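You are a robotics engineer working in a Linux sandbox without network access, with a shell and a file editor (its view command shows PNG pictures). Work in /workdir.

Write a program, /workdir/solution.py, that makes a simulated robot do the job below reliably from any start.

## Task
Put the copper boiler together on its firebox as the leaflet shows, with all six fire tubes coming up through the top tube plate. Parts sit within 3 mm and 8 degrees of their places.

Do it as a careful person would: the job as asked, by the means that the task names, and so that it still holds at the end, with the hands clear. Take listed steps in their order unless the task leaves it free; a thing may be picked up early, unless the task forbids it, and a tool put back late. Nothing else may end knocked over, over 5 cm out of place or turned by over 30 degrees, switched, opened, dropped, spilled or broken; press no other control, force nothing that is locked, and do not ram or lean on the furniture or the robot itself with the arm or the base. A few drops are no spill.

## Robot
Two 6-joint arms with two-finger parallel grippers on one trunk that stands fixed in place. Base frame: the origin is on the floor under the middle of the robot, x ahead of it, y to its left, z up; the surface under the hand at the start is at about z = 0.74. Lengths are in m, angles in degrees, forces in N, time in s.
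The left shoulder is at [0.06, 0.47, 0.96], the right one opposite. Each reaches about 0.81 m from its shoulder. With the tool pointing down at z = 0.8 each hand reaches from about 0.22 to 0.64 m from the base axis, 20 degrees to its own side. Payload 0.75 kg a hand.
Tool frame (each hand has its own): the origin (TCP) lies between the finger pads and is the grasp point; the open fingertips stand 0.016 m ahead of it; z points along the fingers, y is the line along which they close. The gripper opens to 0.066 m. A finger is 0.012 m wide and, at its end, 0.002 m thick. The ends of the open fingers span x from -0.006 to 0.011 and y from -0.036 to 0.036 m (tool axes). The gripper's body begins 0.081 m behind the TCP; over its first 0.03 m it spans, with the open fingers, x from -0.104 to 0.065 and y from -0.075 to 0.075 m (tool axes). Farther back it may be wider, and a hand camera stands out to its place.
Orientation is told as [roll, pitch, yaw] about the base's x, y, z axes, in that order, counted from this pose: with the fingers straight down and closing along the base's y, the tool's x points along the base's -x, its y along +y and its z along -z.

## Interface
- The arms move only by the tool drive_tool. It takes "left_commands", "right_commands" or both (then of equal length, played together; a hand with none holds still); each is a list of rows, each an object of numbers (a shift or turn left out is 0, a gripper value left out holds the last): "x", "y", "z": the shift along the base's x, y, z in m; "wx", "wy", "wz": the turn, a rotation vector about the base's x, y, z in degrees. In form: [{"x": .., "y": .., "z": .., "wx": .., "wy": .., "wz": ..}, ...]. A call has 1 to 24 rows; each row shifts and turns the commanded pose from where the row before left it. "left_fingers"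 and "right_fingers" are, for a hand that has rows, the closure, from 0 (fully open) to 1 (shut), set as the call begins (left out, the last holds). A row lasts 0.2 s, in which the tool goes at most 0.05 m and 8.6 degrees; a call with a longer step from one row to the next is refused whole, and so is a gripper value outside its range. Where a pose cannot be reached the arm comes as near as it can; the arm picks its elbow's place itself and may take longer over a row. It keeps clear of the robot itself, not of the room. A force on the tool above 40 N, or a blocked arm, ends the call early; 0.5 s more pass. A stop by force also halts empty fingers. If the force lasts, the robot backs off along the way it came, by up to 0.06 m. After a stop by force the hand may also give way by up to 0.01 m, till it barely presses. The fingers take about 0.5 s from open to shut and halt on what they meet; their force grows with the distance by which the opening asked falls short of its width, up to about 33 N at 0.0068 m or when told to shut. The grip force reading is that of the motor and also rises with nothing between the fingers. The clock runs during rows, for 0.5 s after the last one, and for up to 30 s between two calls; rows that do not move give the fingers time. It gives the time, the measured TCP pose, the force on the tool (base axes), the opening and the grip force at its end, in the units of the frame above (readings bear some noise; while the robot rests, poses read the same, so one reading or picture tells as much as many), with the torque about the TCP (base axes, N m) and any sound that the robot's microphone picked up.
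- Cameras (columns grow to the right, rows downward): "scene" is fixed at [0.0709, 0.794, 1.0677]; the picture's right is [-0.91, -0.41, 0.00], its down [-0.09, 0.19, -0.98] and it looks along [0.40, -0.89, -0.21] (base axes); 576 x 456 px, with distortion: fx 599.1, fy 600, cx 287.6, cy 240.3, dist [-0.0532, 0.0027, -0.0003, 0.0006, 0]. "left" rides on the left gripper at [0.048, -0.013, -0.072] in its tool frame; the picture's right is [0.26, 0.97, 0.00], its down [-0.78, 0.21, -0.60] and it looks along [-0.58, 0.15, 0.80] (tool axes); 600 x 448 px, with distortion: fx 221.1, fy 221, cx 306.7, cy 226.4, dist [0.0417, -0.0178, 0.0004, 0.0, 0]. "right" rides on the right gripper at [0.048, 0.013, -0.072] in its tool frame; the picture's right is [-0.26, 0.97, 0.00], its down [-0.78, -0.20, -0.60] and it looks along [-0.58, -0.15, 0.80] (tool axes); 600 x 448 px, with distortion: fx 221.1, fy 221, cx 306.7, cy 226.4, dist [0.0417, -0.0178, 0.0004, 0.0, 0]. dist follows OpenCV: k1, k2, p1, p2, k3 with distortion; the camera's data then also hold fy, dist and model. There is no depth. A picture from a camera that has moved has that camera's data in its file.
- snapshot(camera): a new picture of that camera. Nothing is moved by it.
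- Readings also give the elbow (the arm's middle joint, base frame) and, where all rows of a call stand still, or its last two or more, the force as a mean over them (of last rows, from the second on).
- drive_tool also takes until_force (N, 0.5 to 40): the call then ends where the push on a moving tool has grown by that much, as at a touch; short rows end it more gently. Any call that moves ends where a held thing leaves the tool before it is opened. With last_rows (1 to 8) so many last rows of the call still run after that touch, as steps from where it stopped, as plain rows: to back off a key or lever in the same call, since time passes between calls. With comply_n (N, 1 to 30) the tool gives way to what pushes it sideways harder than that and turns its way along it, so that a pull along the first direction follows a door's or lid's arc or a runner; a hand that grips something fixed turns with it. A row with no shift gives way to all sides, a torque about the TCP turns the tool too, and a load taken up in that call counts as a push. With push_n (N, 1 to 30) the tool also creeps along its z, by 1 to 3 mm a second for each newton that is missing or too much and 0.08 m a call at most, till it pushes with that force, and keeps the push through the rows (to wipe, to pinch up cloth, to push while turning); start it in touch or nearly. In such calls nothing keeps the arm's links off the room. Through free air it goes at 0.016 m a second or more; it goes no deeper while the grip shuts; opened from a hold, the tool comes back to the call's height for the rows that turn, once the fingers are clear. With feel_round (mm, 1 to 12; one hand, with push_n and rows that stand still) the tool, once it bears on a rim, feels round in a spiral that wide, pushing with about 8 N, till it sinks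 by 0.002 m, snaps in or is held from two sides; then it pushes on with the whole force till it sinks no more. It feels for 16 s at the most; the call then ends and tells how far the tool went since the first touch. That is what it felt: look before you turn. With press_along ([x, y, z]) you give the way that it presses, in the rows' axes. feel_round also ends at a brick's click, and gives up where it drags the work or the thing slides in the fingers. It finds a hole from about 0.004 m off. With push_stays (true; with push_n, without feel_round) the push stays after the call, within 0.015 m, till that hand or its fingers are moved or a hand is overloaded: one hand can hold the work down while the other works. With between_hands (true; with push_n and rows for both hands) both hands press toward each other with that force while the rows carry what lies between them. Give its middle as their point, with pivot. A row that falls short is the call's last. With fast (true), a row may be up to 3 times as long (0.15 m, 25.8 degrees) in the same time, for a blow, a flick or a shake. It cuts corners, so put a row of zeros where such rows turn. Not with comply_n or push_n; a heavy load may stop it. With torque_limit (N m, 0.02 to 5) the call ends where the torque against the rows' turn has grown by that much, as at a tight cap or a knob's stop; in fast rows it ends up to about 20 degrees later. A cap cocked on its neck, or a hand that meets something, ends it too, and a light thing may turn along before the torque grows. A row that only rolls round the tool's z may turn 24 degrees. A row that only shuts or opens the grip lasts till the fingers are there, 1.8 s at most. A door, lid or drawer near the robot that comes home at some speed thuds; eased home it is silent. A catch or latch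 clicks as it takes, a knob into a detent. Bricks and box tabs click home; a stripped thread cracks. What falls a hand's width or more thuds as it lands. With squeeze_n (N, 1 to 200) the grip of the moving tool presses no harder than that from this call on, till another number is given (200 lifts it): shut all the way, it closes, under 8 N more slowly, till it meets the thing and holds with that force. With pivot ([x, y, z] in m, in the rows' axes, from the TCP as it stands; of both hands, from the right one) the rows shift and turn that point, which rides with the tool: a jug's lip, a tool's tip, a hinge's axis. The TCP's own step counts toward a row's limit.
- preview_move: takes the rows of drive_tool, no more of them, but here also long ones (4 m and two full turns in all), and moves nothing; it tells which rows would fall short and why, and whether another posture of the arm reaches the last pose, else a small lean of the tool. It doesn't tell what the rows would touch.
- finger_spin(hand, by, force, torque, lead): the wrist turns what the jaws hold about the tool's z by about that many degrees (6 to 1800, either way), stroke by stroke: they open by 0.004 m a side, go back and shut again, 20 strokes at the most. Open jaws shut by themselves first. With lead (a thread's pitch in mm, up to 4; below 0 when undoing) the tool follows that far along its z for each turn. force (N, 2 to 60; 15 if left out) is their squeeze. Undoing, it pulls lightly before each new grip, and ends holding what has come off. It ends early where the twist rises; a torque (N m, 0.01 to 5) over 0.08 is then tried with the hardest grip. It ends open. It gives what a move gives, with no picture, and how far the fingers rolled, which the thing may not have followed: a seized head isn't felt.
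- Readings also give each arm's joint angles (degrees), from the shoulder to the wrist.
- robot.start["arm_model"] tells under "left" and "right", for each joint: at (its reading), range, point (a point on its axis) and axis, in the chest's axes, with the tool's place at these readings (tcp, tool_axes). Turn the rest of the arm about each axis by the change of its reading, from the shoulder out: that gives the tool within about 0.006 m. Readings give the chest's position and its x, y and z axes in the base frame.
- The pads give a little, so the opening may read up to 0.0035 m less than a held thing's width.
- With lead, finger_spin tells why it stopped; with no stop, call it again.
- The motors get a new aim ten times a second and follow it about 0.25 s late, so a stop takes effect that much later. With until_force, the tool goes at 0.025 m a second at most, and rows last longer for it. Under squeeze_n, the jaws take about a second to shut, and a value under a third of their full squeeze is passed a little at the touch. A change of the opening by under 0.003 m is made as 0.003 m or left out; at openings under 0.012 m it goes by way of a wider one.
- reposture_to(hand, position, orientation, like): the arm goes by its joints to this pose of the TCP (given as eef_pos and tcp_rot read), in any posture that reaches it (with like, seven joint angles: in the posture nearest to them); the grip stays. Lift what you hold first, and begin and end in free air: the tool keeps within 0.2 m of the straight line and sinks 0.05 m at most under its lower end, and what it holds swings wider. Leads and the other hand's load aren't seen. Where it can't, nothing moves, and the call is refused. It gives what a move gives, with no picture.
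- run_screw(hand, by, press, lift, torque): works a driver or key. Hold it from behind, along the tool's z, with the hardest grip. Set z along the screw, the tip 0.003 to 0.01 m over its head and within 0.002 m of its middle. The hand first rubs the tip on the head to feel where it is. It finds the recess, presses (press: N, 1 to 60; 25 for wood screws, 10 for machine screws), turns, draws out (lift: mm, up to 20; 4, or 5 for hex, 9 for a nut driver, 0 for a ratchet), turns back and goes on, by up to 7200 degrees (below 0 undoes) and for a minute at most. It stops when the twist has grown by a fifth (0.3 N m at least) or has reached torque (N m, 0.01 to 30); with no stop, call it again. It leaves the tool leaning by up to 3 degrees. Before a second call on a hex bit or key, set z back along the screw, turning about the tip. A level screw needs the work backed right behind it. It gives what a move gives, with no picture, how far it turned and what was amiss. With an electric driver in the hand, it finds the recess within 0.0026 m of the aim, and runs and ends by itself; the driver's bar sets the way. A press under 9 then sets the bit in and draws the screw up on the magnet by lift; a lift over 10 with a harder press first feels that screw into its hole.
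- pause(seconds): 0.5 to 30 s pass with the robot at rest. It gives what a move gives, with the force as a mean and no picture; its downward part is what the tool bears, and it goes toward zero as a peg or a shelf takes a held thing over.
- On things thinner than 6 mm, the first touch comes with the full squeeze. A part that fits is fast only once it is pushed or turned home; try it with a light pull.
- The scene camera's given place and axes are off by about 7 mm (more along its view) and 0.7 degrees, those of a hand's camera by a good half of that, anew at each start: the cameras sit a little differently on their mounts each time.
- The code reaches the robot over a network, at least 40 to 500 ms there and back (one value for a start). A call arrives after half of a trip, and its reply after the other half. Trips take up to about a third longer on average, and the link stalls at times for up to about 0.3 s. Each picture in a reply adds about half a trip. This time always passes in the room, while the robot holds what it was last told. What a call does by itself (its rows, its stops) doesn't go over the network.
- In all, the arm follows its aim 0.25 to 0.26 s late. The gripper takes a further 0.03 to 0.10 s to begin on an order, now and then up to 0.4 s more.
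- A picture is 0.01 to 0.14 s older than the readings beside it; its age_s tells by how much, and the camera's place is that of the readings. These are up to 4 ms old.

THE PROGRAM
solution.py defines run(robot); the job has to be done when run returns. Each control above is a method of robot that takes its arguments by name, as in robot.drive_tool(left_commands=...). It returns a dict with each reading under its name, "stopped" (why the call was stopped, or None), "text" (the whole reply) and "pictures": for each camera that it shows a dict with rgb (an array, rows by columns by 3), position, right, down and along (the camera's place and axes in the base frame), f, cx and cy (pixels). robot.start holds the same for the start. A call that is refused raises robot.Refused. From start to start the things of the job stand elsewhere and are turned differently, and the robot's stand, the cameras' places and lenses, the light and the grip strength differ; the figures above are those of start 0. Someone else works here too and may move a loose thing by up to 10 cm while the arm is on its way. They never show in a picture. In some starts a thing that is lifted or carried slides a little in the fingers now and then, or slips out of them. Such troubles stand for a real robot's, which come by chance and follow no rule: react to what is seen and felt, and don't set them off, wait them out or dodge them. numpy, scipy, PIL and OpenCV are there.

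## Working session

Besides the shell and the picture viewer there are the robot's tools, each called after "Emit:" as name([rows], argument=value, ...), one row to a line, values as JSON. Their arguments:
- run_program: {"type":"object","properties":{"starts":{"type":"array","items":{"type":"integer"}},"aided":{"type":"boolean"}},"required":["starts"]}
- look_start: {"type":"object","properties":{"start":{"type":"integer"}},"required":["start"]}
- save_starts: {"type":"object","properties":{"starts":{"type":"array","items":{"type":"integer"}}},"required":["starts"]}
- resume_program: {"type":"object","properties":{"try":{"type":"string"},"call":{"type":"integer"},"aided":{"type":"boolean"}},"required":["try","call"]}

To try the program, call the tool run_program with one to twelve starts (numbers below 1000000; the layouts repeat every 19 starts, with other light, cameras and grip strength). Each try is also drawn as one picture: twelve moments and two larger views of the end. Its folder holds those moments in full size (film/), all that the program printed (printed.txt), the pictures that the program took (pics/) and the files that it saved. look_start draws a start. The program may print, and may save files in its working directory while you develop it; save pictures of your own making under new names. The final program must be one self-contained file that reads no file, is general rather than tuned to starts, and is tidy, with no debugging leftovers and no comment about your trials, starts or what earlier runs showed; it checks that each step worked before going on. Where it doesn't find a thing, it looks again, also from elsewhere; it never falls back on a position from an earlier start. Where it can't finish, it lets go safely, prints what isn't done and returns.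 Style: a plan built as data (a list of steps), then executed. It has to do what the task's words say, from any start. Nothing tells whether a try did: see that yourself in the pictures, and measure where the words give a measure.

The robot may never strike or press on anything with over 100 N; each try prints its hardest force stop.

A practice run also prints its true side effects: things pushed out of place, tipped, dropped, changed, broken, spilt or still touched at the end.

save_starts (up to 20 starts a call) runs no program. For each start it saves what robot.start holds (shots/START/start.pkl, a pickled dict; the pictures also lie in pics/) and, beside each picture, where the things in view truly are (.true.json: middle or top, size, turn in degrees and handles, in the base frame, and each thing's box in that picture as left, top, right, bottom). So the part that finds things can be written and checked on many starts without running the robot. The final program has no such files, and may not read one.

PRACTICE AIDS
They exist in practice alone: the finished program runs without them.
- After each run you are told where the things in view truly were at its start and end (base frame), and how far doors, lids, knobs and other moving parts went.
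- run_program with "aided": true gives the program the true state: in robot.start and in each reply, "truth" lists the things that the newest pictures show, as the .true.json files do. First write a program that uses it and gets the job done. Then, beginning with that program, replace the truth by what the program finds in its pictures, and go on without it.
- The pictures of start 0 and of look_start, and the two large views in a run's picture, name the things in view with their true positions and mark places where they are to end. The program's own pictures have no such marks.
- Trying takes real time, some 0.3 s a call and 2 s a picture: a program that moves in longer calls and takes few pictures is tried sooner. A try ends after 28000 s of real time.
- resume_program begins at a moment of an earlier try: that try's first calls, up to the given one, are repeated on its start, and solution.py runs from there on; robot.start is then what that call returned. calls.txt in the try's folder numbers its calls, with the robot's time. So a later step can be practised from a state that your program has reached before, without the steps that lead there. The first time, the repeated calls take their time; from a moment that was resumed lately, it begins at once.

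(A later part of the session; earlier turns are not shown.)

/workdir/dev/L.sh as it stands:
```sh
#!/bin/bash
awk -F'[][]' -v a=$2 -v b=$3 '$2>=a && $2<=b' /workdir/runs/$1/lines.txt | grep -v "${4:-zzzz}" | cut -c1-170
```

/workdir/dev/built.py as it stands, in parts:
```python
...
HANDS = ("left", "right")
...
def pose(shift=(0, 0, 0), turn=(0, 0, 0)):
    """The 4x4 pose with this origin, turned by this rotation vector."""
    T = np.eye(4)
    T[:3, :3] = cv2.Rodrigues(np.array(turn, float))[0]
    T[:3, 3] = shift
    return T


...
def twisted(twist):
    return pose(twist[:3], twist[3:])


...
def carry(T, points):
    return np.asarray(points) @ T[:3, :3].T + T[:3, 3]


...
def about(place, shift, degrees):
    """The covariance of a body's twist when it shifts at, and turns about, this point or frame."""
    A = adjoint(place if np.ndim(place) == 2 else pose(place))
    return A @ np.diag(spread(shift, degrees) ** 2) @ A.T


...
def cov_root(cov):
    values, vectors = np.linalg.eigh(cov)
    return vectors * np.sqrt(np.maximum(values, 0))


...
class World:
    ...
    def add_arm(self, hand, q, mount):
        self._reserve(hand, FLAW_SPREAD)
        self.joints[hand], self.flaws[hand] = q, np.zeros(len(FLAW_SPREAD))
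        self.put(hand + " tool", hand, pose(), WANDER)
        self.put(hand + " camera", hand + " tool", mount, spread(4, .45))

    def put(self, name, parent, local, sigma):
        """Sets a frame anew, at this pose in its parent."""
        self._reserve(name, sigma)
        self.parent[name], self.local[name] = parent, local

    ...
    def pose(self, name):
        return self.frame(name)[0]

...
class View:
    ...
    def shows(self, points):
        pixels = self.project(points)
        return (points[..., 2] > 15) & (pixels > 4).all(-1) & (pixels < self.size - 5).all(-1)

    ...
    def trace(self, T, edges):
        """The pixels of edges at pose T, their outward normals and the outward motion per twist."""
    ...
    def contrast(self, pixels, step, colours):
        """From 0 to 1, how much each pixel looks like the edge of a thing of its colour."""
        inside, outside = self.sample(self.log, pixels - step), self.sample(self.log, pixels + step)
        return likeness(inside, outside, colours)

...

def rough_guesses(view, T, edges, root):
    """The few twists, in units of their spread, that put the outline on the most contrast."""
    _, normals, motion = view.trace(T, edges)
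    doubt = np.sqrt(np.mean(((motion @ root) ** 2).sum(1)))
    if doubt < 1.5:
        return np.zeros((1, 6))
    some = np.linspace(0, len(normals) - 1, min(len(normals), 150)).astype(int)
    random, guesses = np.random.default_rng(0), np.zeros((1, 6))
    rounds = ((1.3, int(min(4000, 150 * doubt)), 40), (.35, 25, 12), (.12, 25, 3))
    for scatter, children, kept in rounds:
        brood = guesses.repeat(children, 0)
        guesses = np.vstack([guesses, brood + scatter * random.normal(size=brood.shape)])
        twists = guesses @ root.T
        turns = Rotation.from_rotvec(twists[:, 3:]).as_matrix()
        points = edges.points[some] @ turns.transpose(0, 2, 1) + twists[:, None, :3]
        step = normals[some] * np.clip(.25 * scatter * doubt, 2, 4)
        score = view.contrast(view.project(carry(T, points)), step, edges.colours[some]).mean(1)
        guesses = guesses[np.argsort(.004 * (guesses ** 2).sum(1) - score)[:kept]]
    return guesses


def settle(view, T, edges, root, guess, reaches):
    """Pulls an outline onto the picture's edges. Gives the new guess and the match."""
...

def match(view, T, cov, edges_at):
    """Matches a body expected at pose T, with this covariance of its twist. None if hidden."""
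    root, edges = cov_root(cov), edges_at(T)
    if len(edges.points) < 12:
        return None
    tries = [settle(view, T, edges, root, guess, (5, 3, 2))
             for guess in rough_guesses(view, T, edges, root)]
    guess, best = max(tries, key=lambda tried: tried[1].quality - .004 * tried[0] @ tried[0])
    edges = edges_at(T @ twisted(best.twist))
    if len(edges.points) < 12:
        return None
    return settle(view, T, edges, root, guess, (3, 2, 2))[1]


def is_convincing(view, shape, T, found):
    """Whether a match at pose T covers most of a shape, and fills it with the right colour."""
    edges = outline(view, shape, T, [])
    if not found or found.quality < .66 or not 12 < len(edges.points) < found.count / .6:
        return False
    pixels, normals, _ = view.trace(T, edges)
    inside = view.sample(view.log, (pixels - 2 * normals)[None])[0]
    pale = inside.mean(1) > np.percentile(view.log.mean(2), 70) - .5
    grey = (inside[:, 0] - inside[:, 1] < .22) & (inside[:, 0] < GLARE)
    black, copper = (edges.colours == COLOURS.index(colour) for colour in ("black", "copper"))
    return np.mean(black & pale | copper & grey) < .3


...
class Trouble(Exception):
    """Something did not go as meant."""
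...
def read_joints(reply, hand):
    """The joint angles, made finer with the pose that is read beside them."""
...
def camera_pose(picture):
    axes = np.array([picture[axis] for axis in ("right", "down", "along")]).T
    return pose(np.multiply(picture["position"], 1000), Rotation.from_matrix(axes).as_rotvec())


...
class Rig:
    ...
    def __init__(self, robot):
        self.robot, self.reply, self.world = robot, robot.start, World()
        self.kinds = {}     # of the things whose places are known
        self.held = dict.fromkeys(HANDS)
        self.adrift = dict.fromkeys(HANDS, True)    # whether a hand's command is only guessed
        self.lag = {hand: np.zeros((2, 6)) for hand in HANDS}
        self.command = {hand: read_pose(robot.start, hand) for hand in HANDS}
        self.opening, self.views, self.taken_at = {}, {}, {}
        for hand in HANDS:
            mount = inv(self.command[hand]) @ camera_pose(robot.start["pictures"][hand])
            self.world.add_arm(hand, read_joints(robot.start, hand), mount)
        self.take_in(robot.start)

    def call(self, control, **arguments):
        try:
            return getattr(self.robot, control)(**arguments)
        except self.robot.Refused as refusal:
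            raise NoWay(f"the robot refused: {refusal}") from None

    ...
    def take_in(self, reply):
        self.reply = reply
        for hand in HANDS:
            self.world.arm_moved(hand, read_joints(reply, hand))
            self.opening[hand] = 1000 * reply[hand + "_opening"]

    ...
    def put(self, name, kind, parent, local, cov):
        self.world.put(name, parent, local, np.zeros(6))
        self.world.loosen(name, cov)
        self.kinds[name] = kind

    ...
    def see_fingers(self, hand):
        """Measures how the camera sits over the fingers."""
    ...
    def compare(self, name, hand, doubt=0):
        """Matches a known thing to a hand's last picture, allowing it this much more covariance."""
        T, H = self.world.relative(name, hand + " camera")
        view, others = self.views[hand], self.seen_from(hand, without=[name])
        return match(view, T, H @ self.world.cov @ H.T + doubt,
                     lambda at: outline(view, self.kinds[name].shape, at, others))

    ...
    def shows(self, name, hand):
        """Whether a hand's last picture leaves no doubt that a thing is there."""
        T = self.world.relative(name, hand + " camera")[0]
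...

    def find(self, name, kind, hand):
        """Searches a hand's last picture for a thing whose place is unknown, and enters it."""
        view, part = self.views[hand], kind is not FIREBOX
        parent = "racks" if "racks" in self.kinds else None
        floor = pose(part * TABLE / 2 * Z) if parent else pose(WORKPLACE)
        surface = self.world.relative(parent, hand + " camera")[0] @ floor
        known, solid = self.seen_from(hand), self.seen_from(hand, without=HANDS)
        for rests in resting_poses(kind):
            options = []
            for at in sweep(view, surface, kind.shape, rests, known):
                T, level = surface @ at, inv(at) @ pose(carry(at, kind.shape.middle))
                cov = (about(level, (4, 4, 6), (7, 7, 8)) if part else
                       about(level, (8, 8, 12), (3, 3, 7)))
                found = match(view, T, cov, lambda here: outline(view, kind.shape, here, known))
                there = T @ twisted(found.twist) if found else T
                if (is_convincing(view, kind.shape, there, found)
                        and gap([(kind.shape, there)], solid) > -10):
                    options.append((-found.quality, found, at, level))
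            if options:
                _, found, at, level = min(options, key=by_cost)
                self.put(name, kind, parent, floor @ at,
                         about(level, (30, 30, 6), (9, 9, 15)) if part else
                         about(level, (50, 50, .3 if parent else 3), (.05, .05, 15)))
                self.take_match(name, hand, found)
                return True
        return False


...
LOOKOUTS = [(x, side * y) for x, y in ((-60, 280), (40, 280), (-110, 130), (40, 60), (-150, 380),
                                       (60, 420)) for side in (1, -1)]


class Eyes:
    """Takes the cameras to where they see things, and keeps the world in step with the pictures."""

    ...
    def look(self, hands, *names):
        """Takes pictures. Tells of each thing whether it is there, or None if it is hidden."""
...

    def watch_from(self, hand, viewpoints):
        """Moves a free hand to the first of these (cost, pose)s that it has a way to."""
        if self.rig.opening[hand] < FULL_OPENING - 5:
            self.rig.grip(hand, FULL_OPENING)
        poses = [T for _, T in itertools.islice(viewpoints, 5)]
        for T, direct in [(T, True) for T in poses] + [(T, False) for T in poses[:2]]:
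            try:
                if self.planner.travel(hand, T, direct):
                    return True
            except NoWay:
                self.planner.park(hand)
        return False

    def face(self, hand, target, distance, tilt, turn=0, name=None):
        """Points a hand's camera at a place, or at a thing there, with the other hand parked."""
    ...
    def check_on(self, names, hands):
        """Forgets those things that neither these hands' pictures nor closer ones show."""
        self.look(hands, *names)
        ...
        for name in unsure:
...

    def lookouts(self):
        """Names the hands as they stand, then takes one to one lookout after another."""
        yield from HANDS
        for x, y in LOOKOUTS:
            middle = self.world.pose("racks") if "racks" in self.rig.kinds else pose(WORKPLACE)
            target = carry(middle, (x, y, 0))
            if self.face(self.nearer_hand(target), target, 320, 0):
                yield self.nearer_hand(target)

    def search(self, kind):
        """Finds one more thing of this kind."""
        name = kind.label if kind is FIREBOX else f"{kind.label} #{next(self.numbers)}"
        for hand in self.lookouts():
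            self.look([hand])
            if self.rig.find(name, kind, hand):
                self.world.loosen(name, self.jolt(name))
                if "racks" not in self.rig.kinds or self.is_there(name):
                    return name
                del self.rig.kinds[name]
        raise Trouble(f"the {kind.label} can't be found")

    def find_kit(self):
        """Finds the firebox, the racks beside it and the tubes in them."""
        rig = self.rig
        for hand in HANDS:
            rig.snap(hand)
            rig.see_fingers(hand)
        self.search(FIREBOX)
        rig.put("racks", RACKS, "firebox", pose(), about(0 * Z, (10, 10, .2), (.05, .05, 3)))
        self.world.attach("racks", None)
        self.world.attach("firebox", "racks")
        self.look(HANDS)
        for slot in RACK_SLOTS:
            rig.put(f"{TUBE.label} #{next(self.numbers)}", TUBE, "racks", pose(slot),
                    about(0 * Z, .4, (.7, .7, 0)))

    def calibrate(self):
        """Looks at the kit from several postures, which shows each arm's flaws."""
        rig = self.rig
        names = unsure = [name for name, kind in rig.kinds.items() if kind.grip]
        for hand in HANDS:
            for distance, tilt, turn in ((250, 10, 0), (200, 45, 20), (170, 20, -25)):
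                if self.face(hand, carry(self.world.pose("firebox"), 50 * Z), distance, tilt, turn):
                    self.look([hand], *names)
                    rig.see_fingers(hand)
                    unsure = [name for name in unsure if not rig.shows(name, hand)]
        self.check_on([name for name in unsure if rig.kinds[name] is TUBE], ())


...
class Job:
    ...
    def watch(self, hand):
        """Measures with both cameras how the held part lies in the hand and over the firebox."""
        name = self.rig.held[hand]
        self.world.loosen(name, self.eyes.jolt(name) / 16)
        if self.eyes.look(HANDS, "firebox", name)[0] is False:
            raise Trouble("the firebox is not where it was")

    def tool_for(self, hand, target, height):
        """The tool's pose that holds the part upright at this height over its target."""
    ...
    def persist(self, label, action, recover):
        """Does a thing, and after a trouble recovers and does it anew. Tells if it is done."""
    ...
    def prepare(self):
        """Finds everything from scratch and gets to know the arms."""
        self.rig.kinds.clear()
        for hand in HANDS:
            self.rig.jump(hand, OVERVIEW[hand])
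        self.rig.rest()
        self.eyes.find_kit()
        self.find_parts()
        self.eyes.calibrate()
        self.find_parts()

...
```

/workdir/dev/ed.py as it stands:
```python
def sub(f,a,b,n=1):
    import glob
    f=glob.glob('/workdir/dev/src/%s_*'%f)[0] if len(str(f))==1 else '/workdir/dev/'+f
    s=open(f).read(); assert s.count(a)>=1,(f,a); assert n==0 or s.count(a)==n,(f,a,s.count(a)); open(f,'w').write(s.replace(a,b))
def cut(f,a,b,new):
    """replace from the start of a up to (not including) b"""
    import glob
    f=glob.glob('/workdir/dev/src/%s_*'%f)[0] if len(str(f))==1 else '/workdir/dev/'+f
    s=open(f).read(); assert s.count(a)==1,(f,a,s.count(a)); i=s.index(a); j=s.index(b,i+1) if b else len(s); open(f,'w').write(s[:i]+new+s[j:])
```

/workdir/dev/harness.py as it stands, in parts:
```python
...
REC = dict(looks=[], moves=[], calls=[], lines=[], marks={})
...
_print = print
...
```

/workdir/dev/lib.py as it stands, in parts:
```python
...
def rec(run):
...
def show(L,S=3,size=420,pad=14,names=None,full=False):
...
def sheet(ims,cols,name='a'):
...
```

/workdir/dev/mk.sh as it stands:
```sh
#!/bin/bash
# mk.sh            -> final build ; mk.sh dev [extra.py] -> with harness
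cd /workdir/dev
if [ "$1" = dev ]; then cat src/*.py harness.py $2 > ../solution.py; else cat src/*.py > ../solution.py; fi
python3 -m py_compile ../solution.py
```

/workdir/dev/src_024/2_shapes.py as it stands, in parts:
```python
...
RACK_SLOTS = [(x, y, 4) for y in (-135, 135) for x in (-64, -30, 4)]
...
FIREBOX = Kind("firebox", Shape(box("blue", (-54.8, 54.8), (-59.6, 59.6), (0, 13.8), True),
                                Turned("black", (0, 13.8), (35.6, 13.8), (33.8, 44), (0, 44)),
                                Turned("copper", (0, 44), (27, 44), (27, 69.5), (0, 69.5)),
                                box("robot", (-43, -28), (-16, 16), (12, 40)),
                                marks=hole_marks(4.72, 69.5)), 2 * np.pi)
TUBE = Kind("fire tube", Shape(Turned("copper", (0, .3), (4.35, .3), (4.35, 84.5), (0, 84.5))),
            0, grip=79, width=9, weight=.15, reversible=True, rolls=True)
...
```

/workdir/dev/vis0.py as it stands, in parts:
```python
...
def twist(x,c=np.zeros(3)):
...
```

```bash
cd /workdir/dev; cat > /tmp/e.py <<'EOF'
import sys; sys.path.insert(0,'/workdir/dev')
from ed import *
# 1. evidence against search range
sub(4,'''def rough_guesses(view, T, edges, root):
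    """The few twists, in units of their spread, that put the outline on the most contrast."""
    _, normals, motion = view.trace(T, edges)
    doubt = np.sqrt(np.mean(((motion @ root) ** 2).sum(1)))
    if doubt < 1.5:
        return np.zeros((1, 6))
''','''def rough_guesses(view, T, edges, root, doubt):
    """The few twists, in units of their spread, that put the outline on the most contrast."""
    if doubt < 1.5:
        return np.zeros((1, 6))
    normals = view.trace(T, edges)[1]
''')
cut(4,'def match(view','def is_convincing','''def match(view, T, cov, edges_at):
    """Matches a body expected at pose T, with this covariance of its twist.

    Gives None if it is hidden, or if what shows of it is little enough to fit by chance.
    """
    root, edges = cov_root(cov), edges_at(T)
    if len(edges.points) < 12:
        return None
    doubt = np.sqrt(np.mean(((view.trace(T, edges)[2] @ root) ** 2).sum(1)))    # in px
    needed = max(12, 3 * doubt)
    if len(edges.points) < needed:
        return None
    tries = [settle(view, T, edges, root, guess, (5, 3, 2))
             for guess in rough_guesses(view, T, edges, root, doubt)]
    guess, best = max(tries, key=lambda tried: tried[1].quality - .004 * tried[0] @ tried[0])
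    edges = edges_at(T @ twisted(best.twist))
    if len(edges.points) < needed:
        return None
    return settle(view, T, edges, root, guess, (3, 2, 2))[1]


''')
# 2. afresh
sub(5,'''        self.opening, self.views, self.taken_at = {}, {}, {}
        for hand in HANDS:
            mount = inv(self.command[hand]) @ camera_pose(robot.start["pictures"][hand])
            self.world.add_arm(hand, read_joints(robot.start, hand), mount)
        self.take_in(robot.start)
''','''        self.mounts = {hand: inv(self.command[hand]) @ camera_pose(robot.start["pictures"][hand])
                       for hand in HANDS}
        self.opening, self.views, self.taken_at = {}, {}, {}
        self.forget_all()
        self.take_in(robot.start)

    def forget_all(self):
        """Forgets the things, and what was learnt of the arms and the cameras."""
        self.kinds.clear()
        for hand in HANDS:
            self.world.add_arm(hand, read_joints(self.reply, hand), self.mounts[hand])
''')
sub(5,'''    def find(self, name, kind, hand):''','''    def belies(self, name, hand):
        """Whether a hand's last picture leaves no doubt that a thing is not where it is put."""
        found = self.compare(name, hand)
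        return bool(found and found.count > 30 and found.quality < .35)

    def find(self, name, kind, hand):''')
sub(8,'self.rig.kinds.clear()','self.rig.forget_all()')
sub(8,'''            raise Trouble("the firebox is not where it was")
''','''            raise Trouble("the firebox is not where it was")
        self.eyes.cross_check(HANDS, "firebox", name)
''')
# 3. eyes
sub(7,'''                                       (60, 420)) for side in (1, -1)]
''','''                                       (60, 420)) for side in (1, -1)]
# Views of the firebox, as distance, tilt and turn. The high ones clear any thing not yet found.
HIGH_VIEWS = ((280, 10, 0), (280, 10, 30), (280, 10, -30))
CLOSE_VIEWS = ((250, 10, 0), (200, 45, 20), (170, 20, -25))
''')
sub(7,'''    def watch_from(self''','''    def cross_check(self, hands, *names):
        """Makes sure that none of these hands' last pictures belies one of these things."""
        for hand, name in itertools.product(hands, names):
            if self.rig.belies(name, hand):
                raise Trouble(f"the {hand} camera shows the {self.rig.kinds[name].label} elsewhere")

    def watch_from(self''')
sub(7,'''    def lookouts(self):
        """Names the hands as they stand, then takes one to one lookout after another."""
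        yield from HANDS
        for x, y in LOOKOUTS:
''','''    def lookouts(self, spots):
        """Names the hands as they stand, then takes one over one spot after another."""
        yield from HANDS
        for x, y in spots:
''')
sub(7,'self.lookouts():','self.lookouts(sorted(LOOKOUTS, key=norm) if kind is FIREBOX else LOOKOUTS):')
sub(7,'''    def find_kit(self):
        """Finds the firebox, the racks beside it and the tubes in them."""
''','''    def firebox_views(self, hand, views):
        """Takes a hand's camera to one of these views after another."""
        for view in views:
            if self.face(hand, carry(self.world.pose("firebox"), 50 * Z), *view):
                yield view

    def orient(self, hand):
        """Ties an arm to the kit by one plain view of the firebox."""
        for _ in self.firebox_views(hand, HIGH_VIEWS):
            self.look([hand])
            if self.rig.shows("firebox", hand):
                return
        raise Trouble(f"the {hand} camera does not show the firebox")

    def find_kit(self):
        """Finds the firebox, the racks beside it and the tubes in them, with both arms."""
''')
sub(7,'''        self.look(HANDS)
        for slot in RACK_SLOTS:
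            rig.put(f"{TUBE.label} #{next(self.numbers)}", TUBE, "racks", pose(slot),
                    about(0 * Z, .4, (.7, .7, 0)))
''','''        self.look(HANDS)
        unsure = [hand for hand in HANDS if not rig.shows("firebox", hand)]
        for slot in RACK_SLOTS:
            rig.put(f"{TUBE.label} #{next(self.numbers)}", TUBE, "racks", pose(slot),
                    about(0 * Z, .4, (.7, .7, 0)))
        for hand in unsure:
            self.orient(hand)
''')
cut(7,'''            for distance, tilt, turn in ((250''','''        self.check_on([name for name in unsure''','''            for _ in self.firebox_views(hand, CLOSE_VIEWS):
                self.look([hand], *names)
                self.cross_check([hand], "firebox", "racks")
                rig.see_fingers(hand)
                unsure = [name for name in unsure if not rig.shows(name, hand)]
''')
EOF
python3 /tmp/e.py; grep -n "RACKS *=\|^RACKS" -A3 src/2_shapes.py; grep -n "rough_guesses\|lookouts" src/*.py; ./mk.sh dev; awk 'length>100' src/*.py; sed -n '/^FIREBOX/,/^PLAN/p' src/2_shapes.py | head -70
```

```text
185:RACKS = Kind("tube racks", Shape(box("wood", (-80, 20), (-148, -122), (0, 20), True),
186-                                 box("wood", (-80, 20), (122, 148), (0, 20), True)), 2 * np.pi)
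187-FIREBOX = Kind("firebox", Shape(box("blue", (-54.8, 54.8), (-59.6, 59.6), (0, 13.8), True),
188-                                Turned("black", (0, 13.8), (35.6, 13.8), (33.8, 44), (0, 44)),
src/4_vision.py:143:def rough_guesses(view, T, edges, root, doubt):
src/4_vision.py:203:             for guess in rough_guesses(view, T, edges, root, doubt)]
src/7_eyes.py:102:    def lookouts(self, spots):
src/7_eyes.py:114:        for hand in self.lookouts(sorted(LOOKOUTS, key=norm) if kind is FIREBOX else LOOKOUTS):
FIREBOX = Kind("firebox", Shape(box("blue", (-54.8, 54.8), (-59.6, 59.6), (0, 13.8), True),
                                Turned("black", (0, 13.8), (35.6, 13.8), (33.8, 44), (0, 44)),
                                Turned("copper", (0, 44), (27, 44), (27, 69.5), (0, 69.5)),
                                box("robot", (-43, -28), (-16, 16), (12, 40)),
                                marks=hole_marks(4.72, 69.5)), 2 * np.pi)
TUBE = Kind("fire tube", Shape(Turned("copper", (0, .3), (4.35, .3), (4.35, 84.5), (0, 84.5))),
            0, grip=79, width=9, weight=.15, reversible=True, rolls=True)
SHELL = Kind("shell", Shape(Turned("copper", (27.6, .2), (29.9, .2), (29.9, 89.8), (27.6, 89.8))),
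             0, grip=70, width=60, weight=2, reversible=True, rolls=True)
PLATE = Kind("top tube plate",
             Shape(Turned("copper", (0, 0), (27.1, 0), (27.1, 5.8), (29.9, 5.8), (29.9, 9.7),
                          (7.7, 9.7), (7.7, 25.5), (0, 25.5)), marks=hole_marks(6.2, 9.7)),
             60 * DEG, grip=22.5, width=16, weight=.7)
HOOD = Kind("smoke hood",
            Shape(Turned("black", (0, 0), (30, 0), (30, 12.4), (14.7, 25.4), (7.9, 28), (7.9, 39.8),
                         (0, 39.8))),
            0, grip=39.3, width=16, weight=.5)
FUNNEL = Kind("funnel",
              Shape(Turned("black", (0, 0), (10.95, 0), (10.95, 55.9), (0, 55.9)),
                    Turned("brass", (0, 55.9), (11.35, 55.9), (13.55, 60.1), (13.55, 62.2),
                           (11.4, 65), (0, 65))),
              0, grip=42, width=22, weight=.3, rolls=True)


def upended(kind):
    """The pose, in a reversible part, of the same part counted from its other end."""
    return pose(2 * kind.shape.middle[2] * Z, np.pi * X)


# ---------------------------------------------------------------- the plan, in the leaflet's order

# on: what the part goes into or onto. The rest tells where its foot is in the firebox's frame.
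# seat: where it ends; over: from where it comes straight down; rims: where it starts to go into or
# over something; let_go: where it is freed.
Step = namedtuple("Step", "label kind on seat over rims let_go")
PLAN = [*(Step(f"fire tube {number}", TUBE, "firebox", HOLES[hole] + 54 * Z, 150, (70,), 62)
```

```bash
cd /workdir/dev; cat > /tmp/e.py <<'EOF'
import sys; sys.path.insert(0,'/workdir/dev')
from ed import *
cut(5,'''        self.forget_all()
''','''    def call(self''','''        for hand in HANDS:
            self.forget_arm(hand)
        self.take_in(robot.start)

    def forget_arm(self, hand):
        """Takes an arm and its camera to be as the robot tells, with every flaw still open."""
        self.world.add_arm(hand, read_joints(self.reply, hand), self.mounts[hand])

''')
sub(8,'''        self.rig.forget_all()
        for hand in HANDS:
''','''        self.rig.kinds.clear()
        for hand in HANDS:
            self.rig.forget_arm(hand)
''')
sub(7,'''        """Ties an arm to the kit by one plain view of the firebox."""
        for _ in self.firebox_views(hand, HIGH_VIEWS):
''','''        """Ties an arm afresh to the kit, by one plain view of the firebox."""
        for _ in self.firebox_views(hand, HIGH_VIEWS):
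            self.rig.forget_arm(hand)
''')
EOF
python3 /tmp/e.py; cat > x9.py <<'EOF'
def MAIN(job):
    job.persist("looking round", job.prepare, job.clear_hands)
    W=job.world
    for l in REC['lines']:
        if 'find firebox' in l and ' T ' in l: _print(l[:60])
    _print('JOLTs',sum('JOLT firebox' in l for l in REC['lines']),'firebox',W.pose('firebox')[:3,3], len(job.rig.kinds))
    worst=[(x[1],x[2],x[0],L['n']) for L in REC['looks'] for x in {y[0]:y for y in L['seen']}.values() if x[0] in('firebox','racks') and x[1] is not None]
    _print(sorted(worst)[:2])
EOF
./mk.sh dev x9.py; awk 'length>100' src/*.py
```

```text
(no output)
```

Emit:
run_program(starts=[104,47,48,29,71,73,85,86], aided=true)

```text
start 104: the program ran to its end; ended at 141 s after 57 calls; force stops 0; side effects: none; picture: runs/026_start104/film.png
truly, at the start (base frame, m): copper fire tube middle [0.321, 0.102, 0.795], turned -90.0 degrees; copper fire tube middle [0.321, -0.168, 0.795], turned -90.0 degrees; copper fire tube middle [0.355, 0.102, 0.795], turned -90.0 degrees; copper fire tube middle [0.355, -0.168, 0.795], turned -90.0 degrees; copper fire tube middle [0.389, 0.102, 0.795], turned -90.0 degrees; copper fire tube middle [0.389, -0.168, 0.795], turned -90.0 degrees; copper boiler shell middle [0.389, 0.275, 0.794], turned 93.0 degrees; top tube plate middle [0.323, -0.297, 0.762], turned 178.0 degrees; black smoke hood middle [0.429, -0.334, 0.769], turned -24.0 degrees; brass topped funnel pipe middle [0.322, 0.243, 0.781], turned -26.0 degrees; boiler firebox middle [0.385, -0.033, 0.784], turned -90.0 degrees; boiler kit board middle [0.335, -0.033, 0.754], turned -90.0 degrees; boiler leaflet middle [0.593, -0.016, 0.873], turned -90.0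 degrees
truly, at the end (base frame, m): copper fire tube middle [0.321, 0.102, 0.795], turned -90.0 degrees; copper fire tube middle [0.321, -0.168, 0.795], turned -90.0 degrees; copper fire tube middle [0.355, 0.102, 0.795], turned -90.0 degrees; copper fire tube middle [0.355, -0.168, 0.795], turned -90.0 degrees; copper fire tube middle [0.389, 0.102, 0.795], turned -90.0 degrees; copper fire tube middle [0.389, -0.168, 0.795], turned -90.0 degrees; copper boiler shell middle [0.389, 0.275, 0.794], turned 93.0 degrees; top tube plate middle [0.323, -0.297, 0.762], turned 178.0 degrees; black smoke hood middle [0.429, -0.334, 0.769], turned -24.0 degrees; brass topped funnel pipe middle [0.322, 0.243, 0.781], turned -26.0 degrees; boiler firebox middle [0.385, -0.033, 0.784], turned -90.0 degrees; boiler kit board middle [0.335, -0.033, 0.754], turned -90.0 degrees; boiler leaflet middle [0.593, -0.016, 0.873], turned -90.0 degrees
[10] find firebox left T [381.8 -28.5 783.7] tilt 0
JOLTs 0 firebox [386.1 -30.5 750.9] 12
[(0.83, 12, 'firebox', 26), (0.84, 242, 'firebox', 55)]
calls 57 strokes 0 cpu 22

start 47: the program ran to its end; ended at 172 s after 58 calls; force stops 0; side effects: none; picture: runs/026_start47/film.png
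truly, at the start (base frame, m): copper fire tube middle [0.321, 0.102, 0.795], turned -90.0 degrees; copper fire tube middle [0.321, -0.168, 0.795], turned -90.0 degrees; copper fire tube middle [0.355, 0.102, 0.795], turned -90.0 degrees; copper fire tube middle [0.355, -0.168, 0.795], turned -90.0 degrees; copper fire tube middle [0.389, 0.102, 0.795], turned -90.0 degrees; copper fire tube middle [0.389, -0.168, 0.795], turned -90.0 degrees; copper boiler shell middle [0.389, 0.275, 0.794], turned 93.0 degrees; top tube plate middle [0.323, -0.297, 0.762], turned 178.0 degrees; black smoke hood middle [0.429, -0.334, 0.769], turned -24.0 degrees; brass topped funnel pipe middle [0.322, 0.243, 0.781], turned -26.0 degrees; boiler firebox middle [0.385, -0.033, 0.784], turned -90.0 degrees; boiler kit board middle [0.335, -0.033, 0.754], turned -90.0 degrees; boiler leaflet middle [0.593, -0.016, 0.873], turned -90.0 degrees
truly, at the end (base frame, m): copper fire tube middle [0.321, 0.102, 0.795], turned -90.0 degrees; copper fire tube middle [0.321, -0.168, 0.795], turned -90.0 degrees; copper fire tube middle [0.355, 0.102, 0.795], turned -90.0 degrees; copper fire tube middle [0.355, -0.168, 0.795], turned -90.0 degrees; copper fire tube middle [0.389, 0.102, 0.795], turned -90.0 degrees; copper fire tube middle [0.389, -0.168, 0.795], turned -90.0 degrees; copper boiler shell middle [0.389, 0.275, 0.794], turned 93.0 degrees; top tube plate middle [0.323, -0.297, 0.762], turned 178.0 degrees; black smoke hood middle [0.429, -0.334, 0.769], turned -24.0 degrees; brass topped funnel pipe middle [0.322, 0.243, 0.781], turned -26.0 degrees; boiler firebox middle [0.385, -0.033, 0.784], turned -90.0 degrees; boiler kit board middle [0.335, -0.033, 0.754], turned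 -90.0 degrees; boiler leaflet middle [0.593, -0.016, 0.873], turned -90.0 degrees
[15] find firebox right T [389.2 -37.1 784.0] tilt 0
JOLTs 0 firebox [384.8 -31.5 750.3] 12
[(0.8, 242, 'firebox', 56), (0.81, 32, 'firebox', 41)]
calls 58 strokes 0 cpu 26

start 48: the program ran to its end; ended at 139 s after 55 calls; force stops 0; side effects: none; picture: runs/026_start48/film.png
truly, at the start (base frame, m): copper fire tube middle [0.271, 0.152, 0.795], turned -90.0 degrees; copper fire tube middle [0.271, -0.118, 0.795], turned -90.0 degrees; copper fire tube middle [0.305, 0.152, 0.795], turned -90.0 degrees; copper fire tube middle [0.305, -0.118, 0.795], turned -90.0 degrees; copper fire tube middle [0.339, 0.152, 0.795], turned -90.0 degrees; copper fire tube middle [0.339, -0.118, 0.795], turned -90.0 degrees; copper boiler shell middle [0.35, 0.3, 0.794], turned 41.0 degrees; top tube plate middle [0.235, -0.301, 0.762], turned 65.0 degrees; black smoke hood middle [0.392, -0.235, 0.769], turned 132.0 degrees; brass topped funnel pipe middle [0.282, 0.321, 0.781], turned -179.0 degrees; boiler firebox middle [0.335, 0.017, 0.784], turned -90.0 degrees; boiler kit board middle [0.285, 0.017, 0.754], turned -90.0 degrees; boiler leaflet middle [0.544, 0.039, 0.873], turned -89.0 degrees
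truly, at the end (base frame, m): copper fire tube middle [0.271, 0.152, 0.795], turned -90.0 degrees; copper fire tube middle [0.271, -0.118, 0.795], turned -90.0 degrees; copper fire tube middle [0.305, 0.152, 0.795], turned -90.0 degrees; copper fire tube middle [0.305, -0.118, 0.795], turned -90.0 degrees; copper fire tube middle [0.339, 0.152, 0.795], turned -90.0 degrees; copper fire tube middle [0.339, -0.118, 0.795], turned -90.0 degrees; copper boiler shell middle [0.35, 0.3, 0.794], turned 41.0 degrees; top tube plate middle [0.235, -0.301, 0.762], turned 65.0 degrees; black smoke hood middle [0.392, -0.235, 0.769], turned 132.0 degrees; brass topped funnel pipe middle [0.282, 0.321, 0.781], turned -179.0 degrees; boiler firebox middle [0.335, 0.017, 0.784], turned -90.0 degrees; boiler kit board middle [0.285, 0.017, 0.754], turned -90.0 degrees; boiler leaflet middle [0.544, 0.039, 0.873], turned -89.0 degrees
[10] find firebox left T [ 333.9   19.3  783.8] tilt 0
JOLTs 0 firebox [ 342.7   18.2  750.2] 12
[(0.71, 14, 'firebox', 34), (0.76, 17, 'firebox', 22)]
calls 55 strokes 0 cpu 21

start 29: the program ran to its end; ended at 141 s after 52 calls; force stops 0; side effects: none; picture: runs/026_start29/film.png
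truly, at the start (base frame, m): copper fire tube middle [0.271, 0.152, 0.795], turned -90.0 degrees; copper fire tube middle [0.271, -0.118, 0.795], turned -90.0 degrees; copper fire tube middle [0.305, 0.152, 0.795], turned -90.0 degrees; copper fire tube middle [0.305, -0.118, 0.795], turned -90.0 degrees; copper fire tube middle [0.339, 0.152, 0.795], turned -90.0 degrees; copper fire tube middle [0.339, -0.118, 0.795], turned -90.0 degrees; copper boiler shell middle [0.35, 0.3, 0.794], turned 41.0 degrees; top tube plate middle [0.235, -0.301, 0.762], turned 65.0 degrees; black smoke hood middle [0.392, -0.235, 0.769], turned 132.0 degrees; brass topped funnel pipe middle [0.282, 0.321, 0.781], turned -179.0 degrees; boiler firebox middle [0.335, 0.017, 0.784], turned -90.0 degrees; boiler leaflet middle [0.544, 0.039, 0.873], turned -89.0 degrees; boiler kit board middle [0.285, 0.017, 0.754], turned -90.0 degrees
truly, at the end (base frame, m): copper fire tube middle [0.271, 0.152, 0.795], turned -90.0 degrees; copper fire tube middle [0.271, -0.118, 0.795], turned -90.0 degrees; copper fire tube middle [0.305, 0.152, 0.795], turned -90.0 degrees; copper fire tube middle [0.305, -0.118, 0.795], turned -90.0 degrees; copper fire tube middle [0.339, 0.152, 0.795], turned -90.0 degrees; copper fire tube middle [0.339, -0.118, 0.795], turned -90.0 degrees; copper boiler shell middle [0.35, 0.3, 0.794], turned 41.0 degrees; top tube plate middle [0.235, -0.301, 0.762], turned 65.0 degrees; black smoke hood middle [0.392, -0.235, 0.769], turned 132.0 degrees; brass topped funnel pipe middle [0.282, 0.321, 0.781], turned -179.0 degrees; boiler firebox middle [0.335, 0.017, 0.784], turned -90.0 degrees; boiler kit board middle [0.285, 0.017, 0.754], turned -90.0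 degrees; boiler leaflet middle [0.544, 0.039, 0.873], turned -89.0 degrees
[11] find firebox left T [ 338.6   26.5  783.6] tilt 0
JOLTs 0 firebox [ 346.0   17.9  747.7] 12
[(0.75, 12, 'firebox', 31), (0.78, 60, 'racks', 12)]
calls 52 strokes 0 cpu 21

start 71: the program ran to its end; ended at 124 s after 50 calls; force stops 0; side effects: none; picture: runs/026_start71/film.png
truly, at the start (base frame, m): copper fire tube middle [0.321, 0.052, 0.795], turned -90.0 degrees; copper fire tube middle [0.321, -0.218, 0.795], turned -90.0 degrees; copper fire tube middle [0.355, 0.052, 0.795], turned -90.0 degrees; copper fire tube middle [0.355, -0.218, 0.795], turned -90.0 degrees; copper fire tube middle [0.389, 0.052, 0.795], turned -90.0 degrees; copper fire tube middle [0.389, -0.218, 0.795], turned -90.0 degrees; copper boiler shell middle [0.424, 0.19, 0.794], turned 143.0 degrees; top tube plate middle [0.345, -0.415, 0.759], turned 39.0 degrees; black smoke hood middle [0.32, -0.319, 0.769], turned 73.0 degrees; brass topped funnel pipe middle [0.294, 0.191, 0.781], turned -170.0 degrees; boiler firebox middle [0.385, -0.083, 0.784], turned -90.0 degrees; boiler kit board middle [0.335, -0.083, 0.754], turned -90.0 degrees; boiler leaflet middle [0.597, -0.083, 0.873], turned -90.0 degrees
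truly, at the end (base frame, m): copper fire tube middle [0.321, 0.052, 0.795], turned -90.0 degrees; copper fire tube middle [0.321, -0.218, 0.795], turned -90.0 degrees; copper fire tube middle [0.355, 0.052, 0.795], turned -90.0 degrees; copper fire tube middle [0.355, -0.218, 0.795], turned -90.0 degrees; copper fire tube middle [0.389, 0.052, 0.795], turned -90.0 degrees; copper fire tube middle [0.389, -0.218, 0.795], turned -90.0 degrees; copper boiler shell middle [0.424, 0.19, 0.794], turned 143.0 degrees; top tube plate middle [0.345, -0.415, 0.759], turned 39.0 degrees; black smoke hood middle [0.32, -0.319, 0.769], turned 73.0 degrees; brass topped funnel pipe middle [0.294, 0.191, 0.781], turned -170.0 degrees; boiler firebox middle [0.385, -0.083, 0.784], turned -90.0 degrees; boiler kit board middle [0.335, -0.083, 0.754], turned -90.0 degrees; boiler leaflet middle [0.597, -0.083, 0.873], turned -90.0 degrees
[7] find firebox right T [364.6 -82.4 782.7] tilt 0
JOLTs 0 firebox [372.6 -83.1 753.3] 12
[(0.18, 204, 'firebox', 18), (0.19, 204, 'firebox', 19)]
calls 50 strokes 0 cpu 32

start 73: the program ran to its end; ended at 136 s after 52 calls; force stops 0; side effects: none; picture: runs/026_start73/film.png
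truly, at the start (base frame, m): copper fire tube middle [0.321, 0.152, 0.795], turned -90.0 degrees; copper fire tube middle [0.321, -0.118, 0.795], turned -90.0 degrees; copper fire tube middle [0.355, 0.152, 0.795], turned -90.0 degrees; copper fire tube middle [0.355, -0.118, 0.795], turned -90.0 degrees; copper fire tube middle [0.389, 0.152, 0.795], turned -90.0 degrees; copper fire tube middle [0.389, -0.118, 0.795], turned -90.0 degrees; copper boiler shell middle [0.472, 0.304, 0.794], turned 172.0 degrees; top tube plate middle [0.282, -0.284, 0.762], turned -24.0 degrees; black smoke hood middle [0.387, -0.234, 0.769], turned 175.0 degrees; brass topped funnel pipe middle [0.242, 0.371, 0.752], turned 13.0 degrees; boiler firebox middle [0.385, 0.017, 0.784], turned -90.0 degrees; boiler kit board middle [0.335, 0.017, 0.754], turned -90.0 degrees; boiler leaflet middle [0.597, 0.017, 0.873], turned -90.0 degrees
truly, at the end (base frame, m): copper fire tube middle [0.321, 0.152, 0.795], turned -90.0 degrees; copper fire tube middle [0.321, -0.118, 0.795], turned -90.0 degrees; copper fire tube middle [0.355, 0.152, 0.795], turned -90.0 degrees; copper fire tube middle [0.355, -0.118, 0.795], turned -90.0 degrees; copper fire tube middle [0.389, 0.152, 0.795], turned -90.0 degrees; copper fire tube middle [0.389, -0.118, 0.795], turned -90.0 degrees; copper boiler shell middle [0.472, 0.304, 0.794], turned 172.0 degrees; top tube plate middle [0.282, -0.284, 0.762], turned -24.0 degrees; black smoke hood middle [0.387, -0.234, 0.769], turned 175.0 degrees; brass topped funnel pipe middle [0.242, 0.371, 0.752], turned 13.0 degrees; boiler firebox middle [0.385, 0.017, 0.784], turned -90.0 degrees; boiler kit board middle [0.335, 0.017, 0.754], turned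 -90.0 degrees; boiler leaflet middle [0.597, 0.017, 0.873], turned -90.0 degrees
[6] find firebox left T [ 387.1   17.5  784.2] tilt 0
JOLTs 0 firebox [ 386.1   12.5  750.9] 12
[(0.23, 77, 'firebox', 31), (0.31, 74, 'firebox', 28)]
calls 52 strokes 0 cpu 32

start 85: the program ran to its end; ended at 164 s after 58 calls; force stops 0; side effects: none; picture: runs/026_start85/film.png
truly, at the start (base frame, m): copper fire tube middle [0.321, 0.102, 0.795], turned -90.0 degrees; copper fire tube middle [0.321, -0.168, 0.795], turned -90.0 degrees; copper fire tube middle [0.355, 0.102, 0.795], turned -90.0 degrees; copper fire tube middle [0.355, -0.168, 0.795], turned -90.0 degrees; copper fire tube middle [0.389, 0.102, 0.795], turned -90.0 degrees; copper fire tube middle [0.389, -0.168, 0.795], turned -90.0 degrees; copper boiler shell middle [0.389, 0.275, 0.794], turned 93.0 degrees; top tube plate middle [0.323, -0.297, 0.762], turned 178.0 degrees; black smoke hood middle [0.429, -0.334, 0.769], turned -24.0 degrees; brass topped funnel pipe middle [0.322, 0.243, 0.781], turned -26.0 degrees; boiler firebox middle [0.385, -0.033, 0.784], turned -90.0 degrees; boiler kit board middle [0.335, -0.033, 0.754], turned -90.0 degrees; boiler leaflet middle [0.593, -0.016, 0.873], turned -90.0 degrees
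truly, at the end (base frame, m): copper fire tube middle [0.321, 0.102, 0.795], turned -90.0 degrees; copper fire tube middle [0.321, -0.168, 0.795], turned -90.0 degrees; copper fire tube middle [0.355, 0.102, 0.795], turned -90.0 degrees; copper fire tube middle [0.355, -0.168, 0.795], turned -90.0 degrees; copper fire tube middle [0.389, 0.102, 0.795], turned -90.0 degrees; copper fire tube middle [0.389, -0.168, 0.795], turned -90.0 degrees; copper boiler shell middle [0.389, 0.275, 0.794], turned 93.0 degrees; top tube plate middle [0.323, -0.297, 0.762], turned 178.0 degrees; black smoke hood middle [0.429, -0.334, 0.769], turned -24.0 degrees; brass topped funnel pipe middle [0.322, 0.243, 0.781], turned -26.0 degrees; boiler firebox middle [0.385, -0.033, 0.784], turned -90.0 degrees; boiler kit board middle [0.335, -0.033, 0.754], turned -90.0 degrees; boiler leaflet middle [0.593, -0.016, 0.873], turned -90.0 degrees
[11] find firebox left T [381.4 -28.4 783.7] tilt 0
JOLTs 0 firebox [384.8 -31.5 750.2] 12
[(0.82, 33, 'firebox', 41), (0.82, 44, 'racks', 13)]
calls 58 strokes 0 cpu 22

start 86: the program ran to its end; ended at 131 s after 52 calls; force stops 0; side effects: none; picture: runs/026_start86/film.png
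truly, at the start (base frame, m): copper fire tube middle [0.271, 0.152, 0.795], turned -90.0 degrees; copper fire tube middle [0.271, -0.118, 0.795], turned -90.0 degrees; copper fire tube middle [0.305, 0.152, 0.795], turned -90.0 degrees; copper fire tube middle [0.305, -0.118, 0.795], turned -90.0 degrees; copper fire tube middle [0.339, 0.152, 0.795], turned -90.0 degrees; copper fire tube middle [0.339, -0.118, 0.795], turned -90.0 degrees; copper boiler shell middle [0.35, 0.3, 0.794], turned 41.0 degrees; top tube plate middle [0.235, -0.301, 0.762], turned 65.0 degrees; black smoke hood middle [0.392, -0.235, 0.769], turned 132.0 degrees; brass topped funnel pipe middle [0.282, 0.321, 0.781], turned -179.0 degrees; boiler firebox middle [0.335, 0.017, 0.784], turned -90.0 degrees; boiler kit board middle [0.285, 0.017, 0.754], turned -90.0 degrees; boiler leaflet middle [0.544, 0.039, 0.873], turned -89.0 degrees
truly, at the end (base frame, m): copper fire tube middle [0.271, 0.152, 0.795], turned -90.0 degrees; copper fire tube middle [0.271, -0.118, 0.795], turned -90.0 degrees; copper fire tube middle [0.305, 0.152, 0.795], turned -90.0 degrees; copper fire tube middle [0.305, -0.118, 0.795], turned -90.0 degrees; copper fire tube middle [0.339, 0.152, 0.795], turned -90.0 degrees; copper fire tube middle [0.339, -0.118, 0.795], turned -90.0 degrees; copper boiler shell middle [0.35, 0.3, 0.794], turned 41.0 degrees; top tube plate middle [0.235, -0.301, 0.762], turned 65.0 degrees; black smoke hood middle [0.392, -0.235, 0.769], turned 132.0 degrees; brass topped funnel pipe middle [0.282, 0.321, 0.781], turned -179.0 degrees; boiler firebox middle [0.335, 0.017, 0.784], turned -90.0 degrees; boiler kit board middle [0.285, 0.017, 0.754], turned -90.0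 degrees; boiler leaflet middle [0.544, 0.039, 0.873], turned -89.0 degrees
[11] find firebox left T [ 333.6   19.2  783.8] tilt 0
JOLTs 0 firebox [ 342.4   18.3  751.0] 12
[(0.83, 12, 'racks', 31), (0.83, 245, 'firebox', 50)]
calls 52 strokes 0 cpu 20
```

```bash
cd /workdir; dev/L.sh 026_start71 0 50 "route\|find.* F" | cut -c1-130; echo; dev/L.sh 026_start73 0 52 "route\|find.* F" | cut -c1-130
```

```text
[6]   look l 
[7]   look r 
[7] find firebox right T [364.6 -82.4 782.7] tilt 0
[9]   look l firebx:- rackss:- | r firebx:0.98/183 rackss:0.69/29
[12]   look l firebx:0.98/235 rackss:0.98/52
[13]   look l firebx:0.98/235 rackss:0.93/74
[14]   look r firebx:0.98/64 rackss:0.93/41
[16]   look l firebx:- rackss:0.65/23
[16] find shell #7 left T [ 407.5  190.1  784.8] tilt 7
[18]   JOLT shell #7 left [0.66, 0.76]
[18]   look l firebx:0.18/204 rackss:0.86/35 shell7:0.76/76
[18] is_there shell #7 T
[19]   look l firebx:0.19/204 rackss:0.89/35
[20]   look r firebx:0.99/80 rackss:0.93/41
[22]   look l firebx:1.00/16 rackss:0.72/29
[22] find funnel #8 left T [ 275.6  191.2  780.8] tilt 0
[24]   look l firebx:0.80/91 rackss:0.95/41 funne8:0.81/81
[24] is_there funnel #8 T
[25]   look l firebx:0.79/106 rackss:0.95/41
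[26]   look r firebx:0.99/79 rackss:0.95/41
[26] find top tube plate #9 right T [ 322.8 -413.5  766.4] tilt 14
[29]   look r firebx:0.80/51 rackss:1.00/45 top t9:0.84/133
[29] is_there top tube plate #9 T
[30]   look l firebx:- rackss:-
[31]   look r firebx:0.82/50 rackss:1.00/45
[31] find smoke hood #10 right T [ 306.2 -316.6  767.9] tilt 1
[33]   look r firebx:1.00/26 rackss:0.98/46 smoke0:1.00/48
[33] is_there smoke hood #10 T
[37]   look l firebx:0.97/236 rackss:0.92/52 fire 1:0.32/53 fire 2:0.26/27 fire 3:1.00/23 fire 4:- fire 5:- fire 6:0.93/46 shell7:
[39]   look l firebx:0.93/208 rackss:0.86/29 fire 1:1.00/53 fire 2:0.98/53 fire 3:0.79/47 fire 4:1.00/24 fire 5:0.96/53 fire 6:1.0
[42]   look l firebx:0.93/233 rackss:1.00/38 fire 1:0.96/53 fire 2:1.00/42 fire 3:1.00/53 fire 4:- fire 5:- fire 6:- shell7:- funn
[46]   look r firebx:0.94/229 rackss:1.00/61 fire 1:- fire 2:- fire 3:1.00/55 fire 4:1.00/47 fire 5:- fire 6:- shell7:0.96/24 funn
[48]   look r firebx:0.88/244 rackss:0.97/39 fire 1:- fire 2:- fire 3:- fire 4:1.00/16 fire 5:0.98/53 fire 6:1.00/18 shell7:0.99/1
[50]   look r firebx:0.96/239 rackss:1.00/66 fire 1:- fire 2:0.95/44 fire 3:0.98/53 fire 4:0.97/39 fire 5:1.00/41 fire 6:1.00/47 s
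[50]   look l  | r  | l  | r  | l firebx:- rackss:- | r firebx:0.98/183 rackss:0.69/29 | l firebx:0.98/235 rackss:0.98/52 | l fire

[6]   look l 
[6] find firebox left T [ 387.1   17.5  784.2] tilt 0
[8]   look l firebx:0.97/203 rackss:0.76/29 | r firebx:- rackss:-
[12]   look r firebx:0.96/243 rackss:0.95/22
[13]   look l firebx:1.00/103 rackss:0.97/35
[14]   look r firebx:0.97/243 rackss:0.92/24
[18]   look l firebx:- rackss:0.95/20
[18] find shell #7 left T [ 484.4  295.8  784.6] tilt 5
[20]   look l firebx:1.00/33 rackss:1.00/16 shell7:0.87/61
[20] is_there shell #7 T
[21]   look l firebx:1.00/34 rackss:1.00/16
[22]   look r firebx:0.39/61 rackss:0.57/14
[24]   look l firebx:- rackss:1.00/19
[24] find funnel #8 left T [ 246.1  367.2  753.5] tilt 90
[26]   look l firebx:- rackss:0.92/13 funne8:0.98/91
[26] is_there funnel #8 T
[27]   look l firebx:- rackss:1.00/12
[28]   look r firebx:0.31/74 rackss:0.79/33
[28] find top tube plate #9 right T [ 283.7 -289.0  758.9] tilt 1
[31]   look r firebx:0.23/77 rackss:0.82/28 top t9:0.81/136
[31] is_there top tube plate #9 T
[32]   look l firebx:0.96/82 rackss:1.00/33
[33]   look r firebx:0.48/23 rackss:0.88/26
[33] find smoke hood #10 right T [ 388.8 -238.7  765.6] tilt 1
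[35]   look r firebx:0.92/12 rackss:0.94/36 smoke0:1.00/43
[35] is_there smoke hood #10 T
[39]   look l firebx:0.95/196 rackss:1.00/52 fire 1:- fire 2:- fire 3:1.00/53 fire 4:- fire 5:- fire 6:0.96/55 shell7:- funne8:- t
[41]   look l firebx:0.94/234 rackss:0.95/63 fire 1:1.00/53 fire 2:0.98/53 fire 3:1.00/36 fire 4:1.00/17 fire 5:0.96/53 fire 6:1.0
[43]   look l firebx:0.92/233 rackss:1.00/37 fire 1:1.00/18 fire 2:0.96/53 fire 3:0.94/53 fire 4:- fire 5:- fire 6:- shell7:- funn
[48]   look r firebx:0.95/240 rackss:0.94/50 fire 1:- fire 2:- fire 3:0.96/55 fire 4:- fire 5:- fire 6:1.00/53 shell7:0.93/102 fun
[50]   look r firebx:0.95/235 rackss:0.97/36 fire 1:- fire 2:- fire 3:- fire 4:1.00/30 fire 5:1.00/53 fire 6:0.98/53 shell7:1.00/1
[52]   look r firebx:0.95/238 rackss:0.98/65 fire 1:- fire 2:1.00/39 fire 3:0.96/53 fire 4:0.96/47 fire 5:1.00/53 fire 6:1.00/27 s
[52]   look l  | r  | l  | l firebx:0.97/203 rackss:0.76/29 | r firebx:- rackss:- | r firebx:0.96/243 rackss:0.95/22 | l firebx:1.
```

```bash
cd /workdir/dev; cat > z2.py <<'EOF'
from lib import *
ims=[]
for a in sys.argv[1:]:
    run,ns=a.split(':');R=rec(run)
    ims+=[show(L,S=2,size=600,full=True) for L in R['looks'] if str(L['n']) in ns.split(',')]
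sheet(ims,3 if len(ims)>4 else 2)
EOF
python3 z2.py 026_start71:16,18,24 026_start73:22,28,31
```

```text
(no output)
```

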